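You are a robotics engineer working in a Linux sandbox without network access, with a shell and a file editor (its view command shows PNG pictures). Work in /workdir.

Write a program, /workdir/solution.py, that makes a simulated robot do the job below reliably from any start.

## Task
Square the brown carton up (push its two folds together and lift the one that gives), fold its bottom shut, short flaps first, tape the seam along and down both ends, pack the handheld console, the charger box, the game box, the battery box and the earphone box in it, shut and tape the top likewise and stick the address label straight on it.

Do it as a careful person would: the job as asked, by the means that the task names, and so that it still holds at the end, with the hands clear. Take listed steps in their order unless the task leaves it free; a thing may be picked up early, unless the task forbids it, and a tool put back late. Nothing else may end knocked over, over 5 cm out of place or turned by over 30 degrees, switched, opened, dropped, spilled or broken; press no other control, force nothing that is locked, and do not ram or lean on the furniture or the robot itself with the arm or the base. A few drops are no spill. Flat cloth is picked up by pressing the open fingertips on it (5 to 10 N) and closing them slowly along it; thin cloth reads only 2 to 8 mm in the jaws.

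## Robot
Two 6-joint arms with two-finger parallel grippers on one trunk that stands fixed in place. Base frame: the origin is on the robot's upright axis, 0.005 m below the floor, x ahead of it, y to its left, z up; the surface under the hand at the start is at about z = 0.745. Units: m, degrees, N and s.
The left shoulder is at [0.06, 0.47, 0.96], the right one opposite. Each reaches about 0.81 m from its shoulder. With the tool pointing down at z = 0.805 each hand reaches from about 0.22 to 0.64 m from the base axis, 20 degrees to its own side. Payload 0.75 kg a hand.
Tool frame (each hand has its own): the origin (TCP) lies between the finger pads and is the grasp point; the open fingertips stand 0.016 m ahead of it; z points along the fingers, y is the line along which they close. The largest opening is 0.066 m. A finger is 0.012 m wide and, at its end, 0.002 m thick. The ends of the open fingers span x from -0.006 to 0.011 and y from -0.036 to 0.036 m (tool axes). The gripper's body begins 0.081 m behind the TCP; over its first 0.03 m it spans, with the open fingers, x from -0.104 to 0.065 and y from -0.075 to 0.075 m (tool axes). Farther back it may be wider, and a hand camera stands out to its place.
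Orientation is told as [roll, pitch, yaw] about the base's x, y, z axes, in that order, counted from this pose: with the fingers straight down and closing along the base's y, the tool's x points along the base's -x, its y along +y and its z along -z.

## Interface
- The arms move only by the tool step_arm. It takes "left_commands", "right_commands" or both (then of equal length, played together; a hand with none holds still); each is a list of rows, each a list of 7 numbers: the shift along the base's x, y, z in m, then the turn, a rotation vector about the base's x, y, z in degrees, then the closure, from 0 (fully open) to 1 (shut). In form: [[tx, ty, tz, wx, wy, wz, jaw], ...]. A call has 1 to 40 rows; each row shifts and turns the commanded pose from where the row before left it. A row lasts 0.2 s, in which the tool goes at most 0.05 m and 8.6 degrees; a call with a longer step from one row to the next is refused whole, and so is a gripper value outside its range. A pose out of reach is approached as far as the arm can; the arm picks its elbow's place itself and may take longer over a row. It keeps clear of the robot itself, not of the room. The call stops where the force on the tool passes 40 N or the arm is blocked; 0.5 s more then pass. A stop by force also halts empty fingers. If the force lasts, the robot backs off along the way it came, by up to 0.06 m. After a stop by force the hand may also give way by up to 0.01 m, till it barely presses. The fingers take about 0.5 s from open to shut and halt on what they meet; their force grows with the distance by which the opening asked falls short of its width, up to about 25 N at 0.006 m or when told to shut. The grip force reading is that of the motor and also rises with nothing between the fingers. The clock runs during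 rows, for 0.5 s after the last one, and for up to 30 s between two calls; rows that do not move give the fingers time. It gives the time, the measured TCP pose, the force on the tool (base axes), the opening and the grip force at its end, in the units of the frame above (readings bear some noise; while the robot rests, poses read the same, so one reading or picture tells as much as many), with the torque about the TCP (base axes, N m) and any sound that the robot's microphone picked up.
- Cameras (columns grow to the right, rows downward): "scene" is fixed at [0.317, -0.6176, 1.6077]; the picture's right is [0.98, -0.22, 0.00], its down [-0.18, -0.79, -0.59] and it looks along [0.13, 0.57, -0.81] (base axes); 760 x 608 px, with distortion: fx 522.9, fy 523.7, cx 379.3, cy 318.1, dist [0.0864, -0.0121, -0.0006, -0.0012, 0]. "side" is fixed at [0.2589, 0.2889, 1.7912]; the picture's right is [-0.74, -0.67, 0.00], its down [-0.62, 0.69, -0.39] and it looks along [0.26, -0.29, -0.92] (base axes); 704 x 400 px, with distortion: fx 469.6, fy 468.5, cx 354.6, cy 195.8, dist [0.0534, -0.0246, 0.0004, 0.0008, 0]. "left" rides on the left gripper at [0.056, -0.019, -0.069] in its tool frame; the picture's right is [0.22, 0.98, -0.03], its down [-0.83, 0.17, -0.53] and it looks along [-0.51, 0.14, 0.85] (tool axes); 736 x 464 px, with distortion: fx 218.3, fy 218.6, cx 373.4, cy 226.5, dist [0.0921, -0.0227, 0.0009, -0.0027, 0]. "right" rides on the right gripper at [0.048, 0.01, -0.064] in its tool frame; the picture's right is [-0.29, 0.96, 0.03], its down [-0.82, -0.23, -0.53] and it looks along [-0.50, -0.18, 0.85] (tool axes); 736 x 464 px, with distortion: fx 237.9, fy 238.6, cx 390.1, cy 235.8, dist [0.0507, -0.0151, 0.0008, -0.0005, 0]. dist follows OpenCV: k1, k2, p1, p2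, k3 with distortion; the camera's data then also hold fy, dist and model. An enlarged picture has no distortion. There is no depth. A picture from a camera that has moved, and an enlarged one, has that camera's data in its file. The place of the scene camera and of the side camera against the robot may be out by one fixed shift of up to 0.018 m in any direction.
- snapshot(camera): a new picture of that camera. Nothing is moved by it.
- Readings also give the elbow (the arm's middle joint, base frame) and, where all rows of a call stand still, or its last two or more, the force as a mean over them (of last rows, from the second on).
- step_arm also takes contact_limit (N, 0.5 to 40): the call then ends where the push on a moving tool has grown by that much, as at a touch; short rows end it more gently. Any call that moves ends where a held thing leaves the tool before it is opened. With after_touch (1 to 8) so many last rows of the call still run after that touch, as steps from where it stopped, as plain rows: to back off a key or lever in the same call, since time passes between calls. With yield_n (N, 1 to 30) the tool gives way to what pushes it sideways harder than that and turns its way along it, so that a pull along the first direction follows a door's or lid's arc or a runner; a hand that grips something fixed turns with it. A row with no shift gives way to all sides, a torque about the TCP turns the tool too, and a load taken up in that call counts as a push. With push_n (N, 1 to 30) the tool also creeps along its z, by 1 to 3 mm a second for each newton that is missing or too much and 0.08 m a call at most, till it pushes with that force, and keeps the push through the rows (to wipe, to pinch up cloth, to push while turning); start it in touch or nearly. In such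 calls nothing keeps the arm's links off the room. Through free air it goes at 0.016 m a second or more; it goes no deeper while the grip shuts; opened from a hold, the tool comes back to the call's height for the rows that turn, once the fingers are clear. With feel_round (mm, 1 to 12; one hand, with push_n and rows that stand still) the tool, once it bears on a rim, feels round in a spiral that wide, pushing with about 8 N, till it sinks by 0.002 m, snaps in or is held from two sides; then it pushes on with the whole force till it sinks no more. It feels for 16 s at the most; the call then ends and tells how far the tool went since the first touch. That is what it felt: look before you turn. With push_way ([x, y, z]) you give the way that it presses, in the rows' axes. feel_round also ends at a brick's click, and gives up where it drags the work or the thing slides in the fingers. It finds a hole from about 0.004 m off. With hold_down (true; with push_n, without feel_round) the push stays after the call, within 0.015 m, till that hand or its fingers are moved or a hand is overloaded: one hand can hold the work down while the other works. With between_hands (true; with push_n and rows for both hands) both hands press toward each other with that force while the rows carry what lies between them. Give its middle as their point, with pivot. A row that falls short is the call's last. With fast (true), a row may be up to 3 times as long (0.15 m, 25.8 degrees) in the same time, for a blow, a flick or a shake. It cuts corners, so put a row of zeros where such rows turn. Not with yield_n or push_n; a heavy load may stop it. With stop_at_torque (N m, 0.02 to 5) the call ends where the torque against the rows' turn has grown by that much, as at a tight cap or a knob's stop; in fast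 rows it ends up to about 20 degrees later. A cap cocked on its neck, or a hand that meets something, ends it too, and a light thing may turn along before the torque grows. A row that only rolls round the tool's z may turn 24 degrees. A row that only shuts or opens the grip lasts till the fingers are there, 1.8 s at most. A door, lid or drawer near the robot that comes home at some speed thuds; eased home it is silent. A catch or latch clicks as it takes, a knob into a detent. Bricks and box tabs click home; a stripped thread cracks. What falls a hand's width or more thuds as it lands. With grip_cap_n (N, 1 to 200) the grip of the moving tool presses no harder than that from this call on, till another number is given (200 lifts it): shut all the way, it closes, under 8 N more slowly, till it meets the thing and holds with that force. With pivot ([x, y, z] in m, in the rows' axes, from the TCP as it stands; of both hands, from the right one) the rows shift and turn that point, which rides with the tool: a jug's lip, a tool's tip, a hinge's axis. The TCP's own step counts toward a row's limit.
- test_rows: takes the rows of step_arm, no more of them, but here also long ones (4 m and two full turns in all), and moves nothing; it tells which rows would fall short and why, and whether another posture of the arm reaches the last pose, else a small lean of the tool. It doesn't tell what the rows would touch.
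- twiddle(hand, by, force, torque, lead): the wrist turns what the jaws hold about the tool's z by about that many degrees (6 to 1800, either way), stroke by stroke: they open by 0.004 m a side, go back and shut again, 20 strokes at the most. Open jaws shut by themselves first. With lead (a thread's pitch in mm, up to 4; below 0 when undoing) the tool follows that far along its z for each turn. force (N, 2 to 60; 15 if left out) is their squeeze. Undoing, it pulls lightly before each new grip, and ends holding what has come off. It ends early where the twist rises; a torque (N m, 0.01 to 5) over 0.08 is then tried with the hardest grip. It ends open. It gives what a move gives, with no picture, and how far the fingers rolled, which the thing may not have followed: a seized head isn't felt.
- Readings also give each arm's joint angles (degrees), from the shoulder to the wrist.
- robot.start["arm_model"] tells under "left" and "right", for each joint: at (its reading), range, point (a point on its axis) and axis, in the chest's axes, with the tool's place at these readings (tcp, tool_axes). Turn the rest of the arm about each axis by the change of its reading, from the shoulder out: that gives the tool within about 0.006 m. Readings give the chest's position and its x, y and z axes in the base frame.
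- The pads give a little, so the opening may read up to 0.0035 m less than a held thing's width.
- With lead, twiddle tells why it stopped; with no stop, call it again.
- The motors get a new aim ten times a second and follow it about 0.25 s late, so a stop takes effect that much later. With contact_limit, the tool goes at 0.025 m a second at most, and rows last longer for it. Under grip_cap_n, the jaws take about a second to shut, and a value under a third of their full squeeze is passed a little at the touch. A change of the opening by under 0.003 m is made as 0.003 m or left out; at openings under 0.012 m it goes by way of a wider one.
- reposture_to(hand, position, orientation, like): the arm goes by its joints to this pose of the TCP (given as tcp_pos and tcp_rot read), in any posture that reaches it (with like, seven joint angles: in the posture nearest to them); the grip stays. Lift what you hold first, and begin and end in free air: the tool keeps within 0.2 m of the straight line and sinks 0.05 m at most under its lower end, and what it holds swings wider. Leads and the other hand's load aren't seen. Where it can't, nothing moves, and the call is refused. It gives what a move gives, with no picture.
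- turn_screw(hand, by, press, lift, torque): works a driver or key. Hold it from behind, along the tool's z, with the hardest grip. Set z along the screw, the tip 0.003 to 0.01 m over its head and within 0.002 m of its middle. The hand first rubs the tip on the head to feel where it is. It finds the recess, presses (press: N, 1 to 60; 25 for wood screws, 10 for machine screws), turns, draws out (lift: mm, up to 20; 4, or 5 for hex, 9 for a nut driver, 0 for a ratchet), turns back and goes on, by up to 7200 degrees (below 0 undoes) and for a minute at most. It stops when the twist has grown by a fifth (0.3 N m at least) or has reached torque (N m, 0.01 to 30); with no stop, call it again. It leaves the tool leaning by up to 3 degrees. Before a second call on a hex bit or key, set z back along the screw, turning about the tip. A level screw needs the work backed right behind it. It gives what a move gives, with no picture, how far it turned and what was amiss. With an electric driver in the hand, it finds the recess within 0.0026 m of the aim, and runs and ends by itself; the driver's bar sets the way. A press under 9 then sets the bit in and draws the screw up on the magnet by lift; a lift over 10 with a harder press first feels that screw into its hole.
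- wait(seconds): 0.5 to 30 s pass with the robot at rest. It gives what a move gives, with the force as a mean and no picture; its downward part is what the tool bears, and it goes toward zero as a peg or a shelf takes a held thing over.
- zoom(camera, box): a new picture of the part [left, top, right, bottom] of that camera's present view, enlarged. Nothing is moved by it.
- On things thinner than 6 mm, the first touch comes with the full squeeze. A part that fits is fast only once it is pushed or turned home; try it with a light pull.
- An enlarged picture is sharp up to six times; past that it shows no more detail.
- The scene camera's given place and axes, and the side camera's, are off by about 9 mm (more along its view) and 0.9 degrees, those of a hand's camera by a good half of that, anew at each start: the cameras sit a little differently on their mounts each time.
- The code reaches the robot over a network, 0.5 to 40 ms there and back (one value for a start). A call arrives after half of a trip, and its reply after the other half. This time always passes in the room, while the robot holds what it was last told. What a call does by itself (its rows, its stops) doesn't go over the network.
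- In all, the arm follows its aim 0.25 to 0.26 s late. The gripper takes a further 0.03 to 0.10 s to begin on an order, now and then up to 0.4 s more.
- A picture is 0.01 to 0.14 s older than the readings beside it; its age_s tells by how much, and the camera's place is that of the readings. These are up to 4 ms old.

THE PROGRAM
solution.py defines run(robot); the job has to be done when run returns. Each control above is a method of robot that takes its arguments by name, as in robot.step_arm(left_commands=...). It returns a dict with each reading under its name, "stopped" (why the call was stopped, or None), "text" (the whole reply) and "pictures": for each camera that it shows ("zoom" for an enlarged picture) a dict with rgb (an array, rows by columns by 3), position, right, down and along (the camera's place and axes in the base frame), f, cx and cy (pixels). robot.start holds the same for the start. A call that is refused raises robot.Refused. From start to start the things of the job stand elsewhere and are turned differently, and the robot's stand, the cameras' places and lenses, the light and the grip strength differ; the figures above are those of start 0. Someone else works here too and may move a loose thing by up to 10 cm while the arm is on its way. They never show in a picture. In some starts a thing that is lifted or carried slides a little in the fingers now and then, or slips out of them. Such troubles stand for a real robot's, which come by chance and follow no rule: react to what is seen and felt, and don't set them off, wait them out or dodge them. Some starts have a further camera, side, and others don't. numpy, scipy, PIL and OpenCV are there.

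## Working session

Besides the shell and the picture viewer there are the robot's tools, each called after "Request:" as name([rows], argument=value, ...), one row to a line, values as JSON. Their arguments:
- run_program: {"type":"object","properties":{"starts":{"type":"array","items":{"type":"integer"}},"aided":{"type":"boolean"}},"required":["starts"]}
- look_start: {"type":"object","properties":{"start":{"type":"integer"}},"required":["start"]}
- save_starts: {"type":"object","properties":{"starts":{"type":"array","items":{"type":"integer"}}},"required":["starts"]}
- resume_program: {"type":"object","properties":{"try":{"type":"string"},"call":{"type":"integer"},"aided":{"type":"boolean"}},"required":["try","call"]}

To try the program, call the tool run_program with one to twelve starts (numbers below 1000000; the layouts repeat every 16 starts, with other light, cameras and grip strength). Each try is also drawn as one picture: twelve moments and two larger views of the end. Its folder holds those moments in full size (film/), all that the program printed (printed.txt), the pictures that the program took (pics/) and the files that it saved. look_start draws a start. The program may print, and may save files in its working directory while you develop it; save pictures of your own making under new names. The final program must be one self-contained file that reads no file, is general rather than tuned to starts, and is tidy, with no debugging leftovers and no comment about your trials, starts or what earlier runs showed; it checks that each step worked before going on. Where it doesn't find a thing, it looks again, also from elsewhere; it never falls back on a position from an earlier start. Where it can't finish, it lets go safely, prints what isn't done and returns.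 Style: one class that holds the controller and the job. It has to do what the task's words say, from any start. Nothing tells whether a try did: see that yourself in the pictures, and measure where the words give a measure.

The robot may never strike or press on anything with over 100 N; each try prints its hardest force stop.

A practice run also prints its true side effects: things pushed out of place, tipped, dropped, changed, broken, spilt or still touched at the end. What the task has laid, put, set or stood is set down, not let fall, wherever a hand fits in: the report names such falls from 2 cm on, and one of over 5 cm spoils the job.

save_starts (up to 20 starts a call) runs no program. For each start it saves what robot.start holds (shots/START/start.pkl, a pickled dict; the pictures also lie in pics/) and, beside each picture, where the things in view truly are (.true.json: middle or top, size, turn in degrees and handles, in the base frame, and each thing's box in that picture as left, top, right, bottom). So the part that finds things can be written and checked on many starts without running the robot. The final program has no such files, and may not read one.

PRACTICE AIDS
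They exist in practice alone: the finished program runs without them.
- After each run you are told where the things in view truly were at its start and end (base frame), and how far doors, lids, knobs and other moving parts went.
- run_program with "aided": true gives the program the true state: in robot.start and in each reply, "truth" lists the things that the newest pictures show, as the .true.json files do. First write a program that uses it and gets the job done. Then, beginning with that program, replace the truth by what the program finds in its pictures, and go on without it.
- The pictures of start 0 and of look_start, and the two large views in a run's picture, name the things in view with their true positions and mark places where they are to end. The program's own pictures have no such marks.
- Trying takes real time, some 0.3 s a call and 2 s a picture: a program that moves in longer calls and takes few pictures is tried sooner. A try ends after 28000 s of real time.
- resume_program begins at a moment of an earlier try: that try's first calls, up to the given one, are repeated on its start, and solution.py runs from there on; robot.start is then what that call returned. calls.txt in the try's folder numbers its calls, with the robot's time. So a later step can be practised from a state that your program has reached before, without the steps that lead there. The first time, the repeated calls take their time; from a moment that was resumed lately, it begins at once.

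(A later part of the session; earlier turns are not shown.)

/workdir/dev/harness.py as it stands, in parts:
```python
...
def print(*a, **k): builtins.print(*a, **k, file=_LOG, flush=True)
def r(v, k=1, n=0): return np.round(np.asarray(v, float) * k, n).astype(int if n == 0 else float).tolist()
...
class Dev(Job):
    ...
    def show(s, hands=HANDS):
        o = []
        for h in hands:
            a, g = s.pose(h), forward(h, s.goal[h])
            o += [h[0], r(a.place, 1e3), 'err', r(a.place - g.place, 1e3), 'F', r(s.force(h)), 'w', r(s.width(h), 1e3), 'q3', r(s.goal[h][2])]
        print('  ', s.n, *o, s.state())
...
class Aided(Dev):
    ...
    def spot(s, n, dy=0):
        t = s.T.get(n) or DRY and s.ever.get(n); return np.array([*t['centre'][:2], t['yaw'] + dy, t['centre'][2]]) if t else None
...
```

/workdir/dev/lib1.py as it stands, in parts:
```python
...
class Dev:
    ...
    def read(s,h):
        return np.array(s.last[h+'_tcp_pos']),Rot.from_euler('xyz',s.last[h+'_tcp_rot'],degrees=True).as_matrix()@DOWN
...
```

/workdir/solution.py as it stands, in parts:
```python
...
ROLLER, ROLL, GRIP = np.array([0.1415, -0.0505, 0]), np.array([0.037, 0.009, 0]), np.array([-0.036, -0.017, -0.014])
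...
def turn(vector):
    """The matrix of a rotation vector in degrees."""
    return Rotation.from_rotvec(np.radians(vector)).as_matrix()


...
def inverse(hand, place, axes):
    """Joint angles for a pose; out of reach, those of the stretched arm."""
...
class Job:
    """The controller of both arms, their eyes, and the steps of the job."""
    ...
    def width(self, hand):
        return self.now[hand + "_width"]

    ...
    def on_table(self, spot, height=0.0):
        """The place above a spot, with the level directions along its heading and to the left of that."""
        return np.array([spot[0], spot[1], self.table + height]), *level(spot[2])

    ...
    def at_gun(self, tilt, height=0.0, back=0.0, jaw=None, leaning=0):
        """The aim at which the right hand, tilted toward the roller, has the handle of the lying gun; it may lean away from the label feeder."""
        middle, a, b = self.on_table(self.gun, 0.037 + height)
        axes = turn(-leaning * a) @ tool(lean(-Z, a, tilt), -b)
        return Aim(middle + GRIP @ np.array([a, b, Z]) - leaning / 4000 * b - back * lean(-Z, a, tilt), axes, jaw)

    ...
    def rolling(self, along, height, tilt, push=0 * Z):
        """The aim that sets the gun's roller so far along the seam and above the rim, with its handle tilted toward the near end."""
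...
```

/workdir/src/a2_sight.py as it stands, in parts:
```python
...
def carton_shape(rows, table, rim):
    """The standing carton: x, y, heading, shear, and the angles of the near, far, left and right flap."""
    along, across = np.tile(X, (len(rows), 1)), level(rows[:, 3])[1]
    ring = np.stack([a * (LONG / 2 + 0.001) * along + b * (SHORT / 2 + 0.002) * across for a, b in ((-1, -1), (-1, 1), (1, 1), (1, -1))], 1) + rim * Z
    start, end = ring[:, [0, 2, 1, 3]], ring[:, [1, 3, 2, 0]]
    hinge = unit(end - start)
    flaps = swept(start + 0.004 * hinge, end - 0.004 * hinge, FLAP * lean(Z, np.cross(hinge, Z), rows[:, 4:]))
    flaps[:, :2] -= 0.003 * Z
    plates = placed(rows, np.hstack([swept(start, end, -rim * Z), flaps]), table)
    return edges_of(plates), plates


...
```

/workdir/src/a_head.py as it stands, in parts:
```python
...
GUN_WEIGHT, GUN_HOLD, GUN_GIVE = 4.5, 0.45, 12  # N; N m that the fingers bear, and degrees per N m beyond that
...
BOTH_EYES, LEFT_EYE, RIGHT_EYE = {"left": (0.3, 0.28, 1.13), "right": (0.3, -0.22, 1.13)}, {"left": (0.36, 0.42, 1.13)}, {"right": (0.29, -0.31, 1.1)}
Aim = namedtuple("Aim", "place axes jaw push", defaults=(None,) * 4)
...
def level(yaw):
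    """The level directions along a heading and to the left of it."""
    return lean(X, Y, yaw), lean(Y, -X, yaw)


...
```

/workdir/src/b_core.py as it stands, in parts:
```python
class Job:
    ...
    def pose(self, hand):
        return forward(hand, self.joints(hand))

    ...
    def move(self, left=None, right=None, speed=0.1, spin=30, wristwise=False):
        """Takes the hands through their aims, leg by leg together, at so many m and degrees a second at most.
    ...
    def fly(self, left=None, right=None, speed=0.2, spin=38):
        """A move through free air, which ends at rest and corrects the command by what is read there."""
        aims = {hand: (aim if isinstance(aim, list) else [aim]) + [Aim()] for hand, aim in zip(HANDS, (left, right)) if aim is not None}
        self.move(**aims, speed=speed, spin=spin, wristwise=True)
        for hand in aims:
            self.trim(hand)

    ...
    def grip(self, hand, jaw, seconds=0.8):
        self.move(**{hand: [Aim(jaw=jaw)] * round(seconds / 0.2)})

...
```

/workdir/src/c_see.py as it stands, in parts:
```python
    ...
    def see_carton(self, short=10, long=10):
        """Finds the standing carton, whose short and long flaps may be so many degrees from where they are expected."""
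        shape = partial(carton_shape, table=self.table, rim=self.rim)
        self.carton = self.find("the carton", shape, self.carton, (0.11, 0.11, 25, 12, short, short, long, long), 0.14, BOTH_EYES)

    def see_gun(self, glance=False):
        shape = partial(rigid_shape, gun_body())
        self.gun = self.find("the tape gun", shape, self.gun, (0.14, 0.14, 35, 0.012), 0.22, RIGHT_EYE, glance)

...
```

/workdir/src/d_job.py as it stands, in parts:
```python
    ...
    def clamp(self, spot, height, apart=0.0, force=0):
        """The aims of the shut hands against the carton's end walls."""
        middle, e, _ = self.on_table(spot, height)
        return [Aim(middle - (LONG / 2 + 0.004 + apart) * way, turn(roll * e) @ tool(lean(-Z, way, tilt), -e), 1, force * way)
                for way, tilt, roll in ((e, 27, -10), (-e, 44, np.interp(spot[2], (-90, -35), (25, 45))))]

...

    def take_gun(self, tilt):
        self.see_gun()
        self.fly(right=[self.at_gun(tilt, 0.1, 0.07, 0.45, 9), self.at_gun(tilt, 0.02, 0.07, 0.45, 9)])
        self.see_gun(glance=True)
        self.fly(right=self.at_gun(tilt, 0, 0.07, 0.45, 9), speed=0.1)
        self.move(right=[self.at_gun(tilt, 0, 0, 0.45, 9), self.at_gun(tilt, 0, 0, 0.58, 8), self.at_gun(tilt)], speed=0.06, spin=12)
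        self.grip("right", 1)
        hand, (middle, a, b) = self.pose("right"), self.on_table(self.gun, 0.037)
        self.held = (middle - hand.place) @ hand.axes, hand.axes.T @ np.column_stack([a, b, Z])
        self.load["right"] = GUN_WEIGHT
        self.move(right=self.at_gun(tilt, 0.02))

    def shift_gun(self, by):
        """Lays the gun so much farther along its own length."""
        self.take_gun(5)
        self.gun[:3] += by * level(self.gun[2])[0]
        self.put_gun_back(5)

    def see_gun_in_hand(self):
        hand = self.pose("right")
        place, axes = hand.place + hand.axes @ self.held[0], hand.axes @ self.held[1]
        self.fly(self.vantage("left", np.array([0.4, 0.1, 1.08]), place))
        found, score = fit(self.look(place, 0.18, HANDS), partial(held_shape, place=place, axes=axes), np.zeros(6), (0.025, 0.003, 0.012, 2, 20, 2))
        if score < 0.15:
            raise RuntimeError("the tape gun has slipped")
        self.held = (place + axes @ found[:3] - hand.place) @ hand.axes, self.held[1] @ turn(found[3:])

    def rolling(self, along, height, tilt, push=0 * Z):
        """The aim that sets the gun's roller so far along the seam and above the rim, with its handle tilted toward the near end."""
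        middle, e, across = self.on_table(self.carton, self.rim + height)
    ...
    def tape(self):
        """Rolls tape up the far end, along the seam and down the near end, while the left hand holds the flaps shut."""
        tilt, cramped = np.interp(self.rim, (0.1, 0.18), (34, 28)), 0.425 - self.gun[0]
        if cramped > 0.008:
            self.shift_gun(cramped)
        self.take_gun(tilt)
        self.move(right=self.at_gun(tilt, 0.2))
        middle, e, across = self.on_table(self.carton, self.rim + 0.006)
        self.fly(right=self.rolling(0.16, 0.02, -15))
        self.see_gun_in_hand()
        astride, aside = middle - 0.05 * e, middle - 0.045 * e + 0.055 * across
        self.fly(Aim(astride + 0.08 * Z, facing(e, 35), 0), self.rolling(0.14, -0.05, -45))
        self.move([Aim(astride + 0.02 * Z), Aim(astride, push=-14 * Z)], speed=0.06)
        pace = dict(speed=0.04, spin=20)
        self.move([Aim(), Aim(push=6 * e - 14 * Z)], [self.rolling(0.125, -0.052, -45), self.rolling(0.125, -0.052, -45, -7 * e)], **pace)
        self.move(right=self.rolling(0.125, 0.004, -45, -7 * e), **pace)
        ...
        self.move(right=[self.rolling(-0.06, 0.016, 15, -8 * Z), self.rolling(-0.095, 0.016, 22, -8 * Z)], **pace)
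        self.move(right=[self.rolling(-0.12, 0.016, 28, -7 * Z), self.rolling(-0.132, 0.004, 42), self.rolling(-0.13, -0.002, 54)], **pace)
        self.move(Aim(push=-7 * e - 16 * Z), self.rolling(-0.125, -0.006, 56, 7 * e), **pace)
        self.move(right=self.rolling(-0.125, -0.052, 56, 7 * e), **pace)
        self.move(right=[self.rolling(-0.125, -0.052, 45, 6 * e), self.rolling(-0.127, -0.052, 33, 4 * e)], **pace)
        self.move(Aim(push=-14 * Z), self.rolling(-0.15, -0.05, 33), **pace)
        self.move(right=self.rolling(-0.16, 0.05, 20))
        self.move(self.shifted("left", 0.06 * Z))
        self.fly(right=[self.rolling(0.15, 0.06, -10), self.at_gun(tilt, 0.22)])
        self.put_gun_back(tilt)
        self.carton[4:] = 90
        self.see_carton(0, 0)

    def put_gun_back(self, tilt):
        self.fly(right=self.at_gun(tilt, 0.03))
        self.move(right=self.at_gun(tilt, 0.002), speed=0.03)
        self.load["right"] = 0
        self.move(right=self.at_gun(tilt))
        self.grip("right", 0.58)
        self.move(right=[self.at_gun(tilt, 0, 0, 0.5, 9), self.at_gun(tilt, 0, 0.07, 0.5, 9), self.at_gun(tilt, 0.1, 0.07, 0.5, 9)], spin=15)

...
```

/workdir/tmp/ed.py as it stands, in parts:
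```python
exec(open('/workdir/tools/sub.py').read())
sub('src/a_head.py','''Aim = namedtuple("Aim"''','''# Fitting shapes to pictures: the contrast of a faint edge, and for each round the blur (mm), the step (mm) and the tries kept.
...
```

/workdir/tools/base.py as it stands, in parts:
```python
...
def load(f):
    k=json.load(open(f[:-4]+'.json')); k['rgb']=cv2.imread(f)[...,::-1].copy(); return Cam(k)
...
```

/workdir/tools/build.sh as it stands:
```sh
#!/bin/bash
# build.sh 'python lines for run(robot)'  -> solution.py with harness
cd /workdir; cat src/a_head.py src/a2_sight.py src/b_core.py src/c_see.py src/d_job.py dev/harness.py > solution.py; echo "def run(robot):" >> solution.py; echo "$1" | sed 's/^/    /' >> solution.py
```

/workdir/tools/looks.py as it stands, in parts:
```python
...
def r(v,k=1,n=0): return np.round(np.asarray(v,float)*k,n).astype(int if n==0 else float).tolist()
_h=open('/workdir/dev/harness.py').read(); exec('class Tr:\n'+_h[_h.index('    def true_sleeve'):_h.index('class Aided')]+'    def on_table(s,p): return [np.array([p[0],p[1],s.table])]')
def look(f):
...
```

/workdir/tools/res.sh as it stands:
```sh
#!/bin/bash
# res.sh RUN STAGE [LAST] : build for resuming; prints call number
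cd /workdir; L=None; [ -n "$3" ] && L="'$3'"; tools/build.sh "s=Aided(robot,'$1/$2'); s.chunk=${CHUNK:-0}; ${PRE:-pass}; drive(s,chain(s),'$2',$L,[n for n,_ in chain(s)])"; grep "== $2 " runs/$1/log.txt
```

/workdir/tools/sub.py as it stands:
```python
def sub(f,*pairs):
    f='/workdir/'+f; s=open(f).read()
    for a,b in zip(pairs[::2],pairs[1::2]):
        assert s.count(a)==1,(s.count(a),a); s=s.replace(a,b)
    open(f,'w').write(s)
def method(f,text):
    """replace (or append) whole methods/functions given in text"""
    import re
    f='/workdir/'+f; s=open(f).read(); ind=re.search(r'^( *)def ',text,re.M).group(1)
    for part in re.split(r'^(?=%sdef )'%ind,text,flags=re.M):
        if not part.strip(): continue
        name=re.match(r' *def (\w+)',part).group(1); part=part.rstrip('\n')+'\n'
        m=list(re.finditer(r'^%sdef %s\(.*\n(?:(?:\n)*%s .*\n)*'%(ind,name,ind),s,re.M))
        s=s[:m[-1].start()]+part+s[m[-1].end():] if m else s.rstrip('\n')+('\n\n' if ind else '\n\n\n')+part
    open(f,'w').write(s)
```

View /workdir/tmp/v.png

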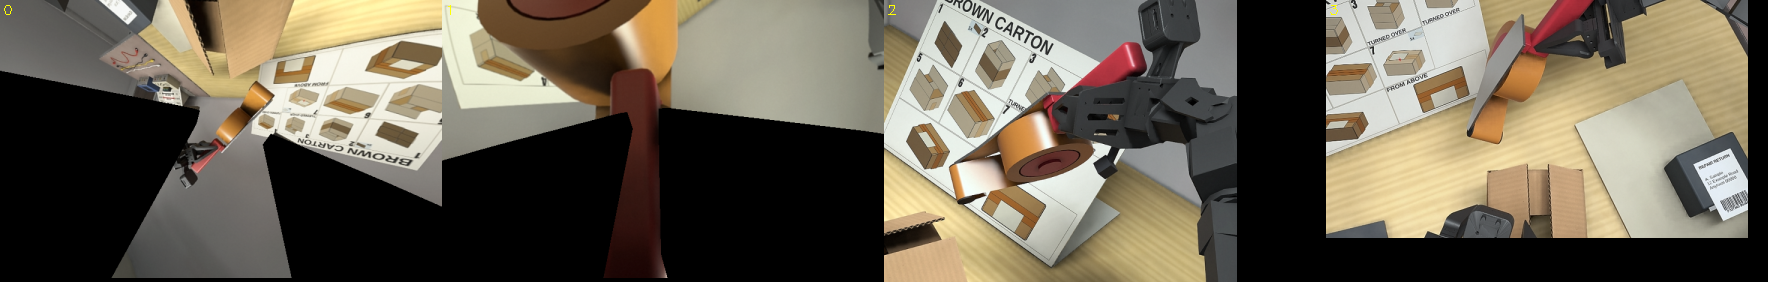

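```bash
cd /workdir && grep -E "^   16[2-9]|^   17[0-2]" runs/076_start3/log.txt | sed 's/  */ /g; s/, /,/g; s/[a-z]*[BTW]=[-0-9]* //g; s/box.*//' | cut -c1-190; python3 - <<'E'
exec(open('tools/sub.py').read())
sub('dev/harness.py',"'w', r(s.width(h), 1e3), 'q3'","'w%.1f/%d' % (1e3 * s.width(h), s.now[h + '_finger_force']), 'q3'")
E
cat > tmp/q4.py <<'E'
import os; os.environ['DRY']='1'; os.chdir('/workdir/tmp'); exec(open('/workdir/solution.py').read()); print=builtins.print
s=Job.__new__(Job); s.__dict__.update(pickle.load(open('/workdir/runs/076_start3/tape1.pkl','rb')))
for gun in ([.425,-.27,-14],[.425,-.33,-16],[.45,-.26,0],[.51,-.23,7],[.435,-.2,18]):
  s.gun=np.array(gun)
  for tilt,rim in ((28,.175),(34,.104)):
    s.rim=rim; g=s.at_gun(tilt); m,a,b=s.on_table(s.gun,.037); A=np.column_stack([a,b,Z]); s.held=(m-g.place)@g.axes,g.axes.T@A
    toe=m+A@(ROLLER-.029*Z); o=[]
    for up,roll,back in ((0,0,0),(25,0,0),(50,0,.03),(50,-30,.03),(50,30,.03)):
        R=turn(up*b)@turn(roll*a); o.append(r(inverse('right',toe-back*a+R@(g.place-toe),R@g.axes)))
    print(gun,tilt,*o)
  for k in ((.16,.02,-15),(.14,-.05,-45),(0,.016,10),(-.125,-.05,56)):
    t=s.rolling(*k); G=t.axes@s.held[1]
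    if gun[0]==.45: print('   ',k,r(inverse('right',*t[:2])),'a',G[:,0].round(2),'b',G[:,1].round(2),'c',G[:,2].round(2))
E
python3 tmp/q4.py
```

```text
 162 r [337,-267,840] err [-1,1,0] F [0,0,-1] w 36 q3 116 C[369,-77,875] -36/90
 163 r [346,-268,770] err [2,-1,1] F [-1,0,-1] w 28 q3 123 C[369,-77,875] -36/90
 164 r [346,-268,770] err [2,-1,1] F [1,-2,3] w 22 q3 123 C[369,-77,875] -36/90
 165 r [347,-268,790] err [2,-1,1] F [2,1,0] w 22 q3 123 roller [263,-215,-135] slip [-1,6,0] 
 166 r [386,-277,799] err [2,0,-1] F [2,0,0] w 22 q3 116 roller [300,-198,-133] slip [-2,9,0] 
 167 r [385,-278,773] err [1,-1,1] F [-2,1,2] w 22 q3 117 roller [303,-193,-135] slip [0,0,1] 
 168 r [385,-279,771] err [1,-2,1] F [-1,-2,0] w 22 q3 117 C[369,-77,875] -36/90
 169 r [385,-278,769] err [0,-1,-1] F [-2,-1,-3] w 28 q3 117 C[369,-77,875] -36/90
 170 r [378,-275,940] err [0,2,0] F [1,2,-1] w 33 q3 101 C[369,-77,875] -36/90
 171 r [315,-314,1008] err [1,-1,2] F [1,0,0] w 66 q3 101 C[369,-77,875] -36/90
[0.425, -0.27, -14] 28 [44, 21, 129, -60, 27, -69] [29, 16, 109, -3, 53, -135] [20, 28, 81, 12, 90, -148] [31, 37, 71, -6, 103, -154] [8, 18, 98, 33, 73, -151]
[0.425, -0.27, -14] 34 [47, 22, 131, -75, 30, -52] [32, 14, 113, -9, 47, -129] [21, 24, 86, 9, 83, -147] [32, 33, 77, -9, 96, -153] [10, 15, 102, 30, 67, -148]
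[0.425, -0.33, -16] 28 [35, 17, 136, -70, 23, -63] [21, 12, 115, -2, 50, -141] [12, 24, 87, 10, 88, -154] [25, 31, 81, -9, 98, -158] [0, 17, 101, 31, 75, -156]
[0.425, -0.33, -16] 34 [38, 19, 139, -87, 27, -44] [23, 10, 119, -8, 44, -135] [14, 20, 92, 8, 82, -152] [26, 27, 86, -11, 92, -157] [1, 13, 104, 29, 69, -154]
[0.45, -0.26, 0] 28 [37, 21, 128, -65, 18, -82] [28, 20, 102, -2, 55, -151] [22, 36, 67, 8, 98, -158] [33, 41, 63, -13, 105, -166] [10, 29, 81, 29, 84, -157]
[0.45, -0.26, 0] 34 [40, 22, 131, -92, 21, -54] [29, 18, 107, -6, 47, -147] [23, 31, 73, 6, 90, -158] [34, 36, 71, -14, 97, -165] [11, 25, 86, 27, 78, -156]
    (0.16, 0.02, -15) [19, 32, 64, 51, 49, -49] a [-0.21  0.15 -0.97] b [ 0.78 -0.58 -0.26] c [-0.6 -0.8  0. ]
    (0.14, -0.05, -45) [10, 58, 47, 71, 65, -46] a [-0.57  0.42 -0.71] b [ 0.57 -0.42 -0.71] c [-0.6 -0.8 -0. ]
    (0, 0.016, 10) [53, 14, 90, -16, 20, 6] a [ 0.14 -0.1  -0.98] b [ 0.79 -0.59  0.17] c [-0.6 -0.8  0. ]
    (-0.125, -0.05, 56) [92, 48, 66, -81, 63, 47] a [ 0.67 -0.49 -0.56] b [ 0.45 -0.33  0.83] c [-0.6 -0.8  0. ]
[0.51, -0.23, 7] 28 [33, 28, 114, -45, 17, -113] [27, 32, 83, -1, 63, -159] [23, 65, 11, 7, 124, -161] [33, 64, 19, -19, 123, -180] [13, 48, 47, 28, 99, -153]
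[0.51, -0.23, 7] 34 [35, 28, 118, -79, 15, -78] [28, 28, 89, -4, 54, -157] [24, 50, 39, 5, 106, -162] [34, 52, 41, -17, 108, -176] [14, 42, 56, 26, 91, -154]
[0.435, -0.2, 18] 28 [40, 22, 126, -61, 12, -99] [35, 24, 97, -1, 57, -163] [31, 43, 55, 5, 104, -167] [42, 44, 59, -17, 104, -176] [20, 37, 66, 27, 94, -161]
[0.435, -0.2, 18] 34 [42, 23, 130, -107, 14, -53] [35, 21, 103, -4, 48, -160] [32, 37, 64, 4, 95, -166] [42, 38, 67, -17, 96, -175] [21, 33, 72, 25, 86, -161]
```

```bash
cd /workdir && python3 - <<'E'
exec(open('tools/sub.py').read())
method('src/d_job.py','''
    def take_gun(self, tilt):
        self.see_gun()
        self.fly(right=[self.at_gun(tilt, 0.1, 0.07, 0.45, 9), self.at_gun(tilt, 0.02, 0.07, 0.45, 9)])
        self.see_gun(glance=True)
        self.fly(right=self.at_gun(tilt, 0, 0.07, 0.45, 9), speed=0.1)
        self.move(right=[self.at_gun(tilt, 0, 0, 0.45, 9), self.at_gun(tilt, 0, 0, 0.58, 8), self.at_gun(tilt)], speed=0.06, spin=12)
        self.grip("right", 1)
        hand, (middle, a, b) = self.pose("right"), self.on_table(self.gun, 0.037)
        self.held = (middle - hand.place) @ hand.axes, hand.axes.T @ np.column_stack([a, b, Z])
        self.load["right"] = GUN_WEIGHT / 2

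    def leave_gun(self, tilt):
        self.load["right"] = 0
        self.move(right=self.at_gun(tilt), speed=0.03)
        self.grip("right", 0.58)
        self.move(right=[self.at_gun(tilt, 0, 0, 0.5, 9), self.at_gun(tilt, 0, 0.07, 0.5, 9), self.at_gun(tilt, 0.1, 0.07, 0.5, 9)], spin=15)

    def shift_gun(self, by):
        """Lays the gun so much farther along its own length."""
        self.take_gun(5)
        self.move(right=self.at_gun(5, 0.008))
        self.gun[:3] += by * level(self.gun[2])[0]
        self.move(right=self.at_gun(5, 0.008), speed=0.04)
        self.leave_gun(5)

    def put_gun_back(self, tilt):
        pass
''')
s=open('src/d_job.py').read(); i=s.index('    def leave_gun'); lg=s[i:]; s=s[:i].rstrip('\n')+'\n'
s=s.replace('    def put_gun_back(self, tilt):\n        pass\n',lg+'''
    def upending(self, share, lift=0.0):
        """The aim that tips the gun up about its roller, at its place on the board: a weak grip cannot hold it level."""
        middle, a, b = self.on_table(self.gun, 0.037 + lift)
        lying, toe = np.column_stack([a, b, Z]), ROLLER + [0.008, -0.008, -0.029]
        gun = turn(45 * share * b) @ turn(55 * share ** 2 * a) @ lying
        axes = gun @ self.held[1].T
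        return Aim(middle + (lying - gun) @ toe - axes @ self.held[0], axes, 1, 0)
''')
open('src/d_job.py','w').write(s)
sub('src/d_job.py','''        self.move(right=self.at_gun(tilt, 0.2))
''','''        self.move(right=[self.upending(share) for share in np.linspace(0.2, 1, 5)], spin=25)
        self.load["right"] = GUN_WEIGHT
        self.move(right=self.upending(1, 0.1))
''','''        self.fly(right=[self.rolling(0.15, 0.06, -10), self.at_gun(tilt, 0.22)])
        self.put_gun_back(tilt)
''','''        self.fly(right=[self.rolling(0.15, 0.06, -10), self.upending(1, 0.1), self.upending(1, 0.02)])
        self.load["right"] = GUN_WEIGHT / 2
        self.move(right=[self.upending(share, 0.004) for share in np.linspace(1, 0, 6)], speed=0.06, spin=25)
        self.leave_gun(tilt)
''','np.interp(spot[2], (-90, -35), (25, 45))','np.interp(spot[2], (-90, -35), (35, 48))')
sub('src/a2_sight.py','np.cross(hinge, Z), rows[:, 4:]))','np.cross(hinge, Z), np.clip(rows[:, 4:], -90, 90)))')
sub('src/c_see.py','''0.14, BOTH_EYES)
''','''0.14, BOTH_EYES)
        self.carton[4:] = np.clip(self.carton[4:], -90, 90)
''')
E
tools/build.sh "s=Aided(robot); drive(s,chain(s),None,None)"; for n in 12 6 0; do python3 tools/dry2.py $n 2>&1 | cut -c1-300 | grep -E "^(slide|tape|!!|\[|  )"; done;  tools/res.sh 076_start3 tape1
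```

```text
!! tape1 56 the right hand cannot get to [ 0.49 -0.24  0.91]
[[40, 21, 129, -73, 11, -88], [39, 21, 128, -60, 11, -102], [38, 20, 126, -38, 13, -124], [38, 19, 124, -23, 16, -139], [37, 18, 122, -14, 20, -148], [34, 17, 118, -2, 28, -160], [31, 17, 112, 8, 39, -170], [26, 19, 104, 17, 51, -175], [22, 22, 97, 24, 60, -176], [18, 25, 91, 29, 68, -175], [15, 28,
!! tape1 81 the right hand cannot get to [ 0.4  -0.24  0.77]
[[10, 31, 79, 46, 83, -165], [10, 32, 80, 46, 82, -165], [12, 30, 83, 40, 78, -170], [17, 26, 88, 32, 72, -174], [22, 21, 97, 24, 61, -176], [27, 18, 106, 15, 48, -174], [33, 17, 115, 4, 34, -166], [37, 17, 122, -14, 21, -149], [38, 18, 125, -28, 15, -134], [39, 20, 128, -57, 11, -105], [40, 21, 129
!! tape2 184 the right hand cannot get to [ 0.49 -0.24  0.91]
[[41, 22, 132, -114, 14, -46], [41, 21, 132, -107, 12, -53], [40, 19, 130, -81, 10, -80], [39, 18, 128, -51, 11, -110], [38, 17, 126, -29, 14, -132], [34, 15, 121, -3, 23, -158], [29, 16, 113, 12, 37, -172], [23, 19, 102, 24, 53, -176], [18, 23, 94, 32, 64, -174], [13, 26, 88, 40, 71, -170], [11, 29
!! tape2 209 the right hand cannot get to [ 0.4  -0.24  0.77]
[[11, 27, 84, 45, 77, -165], [11, 28, 84, 45, 76, -166], [13, 26, 88, 40, 71, -170], [18, 23, 93, 32, 65, -174], [23, 18, 102, 23, 54, -175], [28, 16, 111, 15, 41, -173], [33, 15, 119, 2, 28, -164], [37, 16, 125, -23, 16, -138], [38, 17, 128, -40, 12, -121], [39, 18, 129, -67, 10, -94], [40, 20, 131
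slide1 43:lbodyC0@37% rq5=15@43
tape1 70f:lfingC0@2% lq3=47@84 rq5=11@83 rlim=-3@56 gap=41@69
slide2 rq5=15@87
slide3 170f:rbodyG9@95% 171:lbodyC0@67%,rbodyG0@55% lq5=14@171 rq5=15@170
tape2 198f:lfingC0@2% rq5=10@184 rlim=-3@184 rz=19@212 gap=39@197
slide1 40:lbodyC0@40% rq5=15@40
tape1 67f:lfingC0@2% lq3=48@81 rq5=16@51 rlim=5@53 gap=41@66
slide2 rq5=15@84
slide3 168:lbodyC0@67%,rbodyG0@65% 169f:rbodyG5@7% lq5=13@168 rq5=15@167 rlim=9@168
tape2 195f:lfingC0@2% rq5=15@181 rlim=5@181 rz=31@200 gap=39@194
slide1 40:lbodyC0@37% rq5=15@40
tape1 77f:lfingC0@2% lq3=46@86 rq5=19@63 rlim=2@63 rz=40@61 gap=41@76
slide2 rq5=15@94
slide3 184:lbodyC0@67% lq5=14@184 rq5=15@183
tape2 195:rbodyF11@100% 196:rbodyF11@8% 211f:lfingC0@2% 223:rbodyF11@100% 224:rbodyF11@8% rq5=19@213 rlim=4@197 rz=2@224 gap=39@210
== tape1 call 153 t 249 cpu 2
```

```bash
cd /workdir && ls && wc -l src/*.py dev/*.py tools/*
```

```text
dev
pics
runs
shots
solution.py
src
start0
tmp
tools
   176 src/a2_sight.py
   239 src/a_head.py
   239 src/b_core.py
    95 src/c_see.py
   468 src/d_job.py
    25 dev/e1.py
    10 dev/e10.py
    15 dev/e11.py
    12 dev/e12.py
    13 dev/e13.py
    10 dev/e14.py
    18 dev/e15.py
    15 dev/e16.py
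    16 dev/e17.py
    10 dev/e18.py
    22 dev/e19.py
    20 dev/e2.py
    12 dev/e20.py
    10 dev/e21.py
    24 dev/e22.py
    10 dev/e23.py
    23 dev/e24.py
    16 dev/e25.py
    16 dev/e26.py
    24 dev/e3.py
    14 dev/e4.py
    16 dev/e5.py
     7 dev/e6.py
     8 dev/e7.py
    12 dev/e8.py
    11 dev/e9.py
   162 dev/harness.py
    25 dev/kin.py
    60 dev/lib0.py
   179 dev/lib1.py
    26 tools/ba.py
    48 tools/base.py
     3 tools/brief.sh
     3 tools/build.sh
    26 tools/dry.py
    67 tools/dry2.py
    10 tools/fit.py
     4 tools/last.sh
     2 tools/log.sh
     3 tools/logs.sh
    20 tools/looks.py
    15 tools/mont.py
     3 tools/res.sh
    56 tools/sfm.py
    15 tools/sub.py
  2333 total
```

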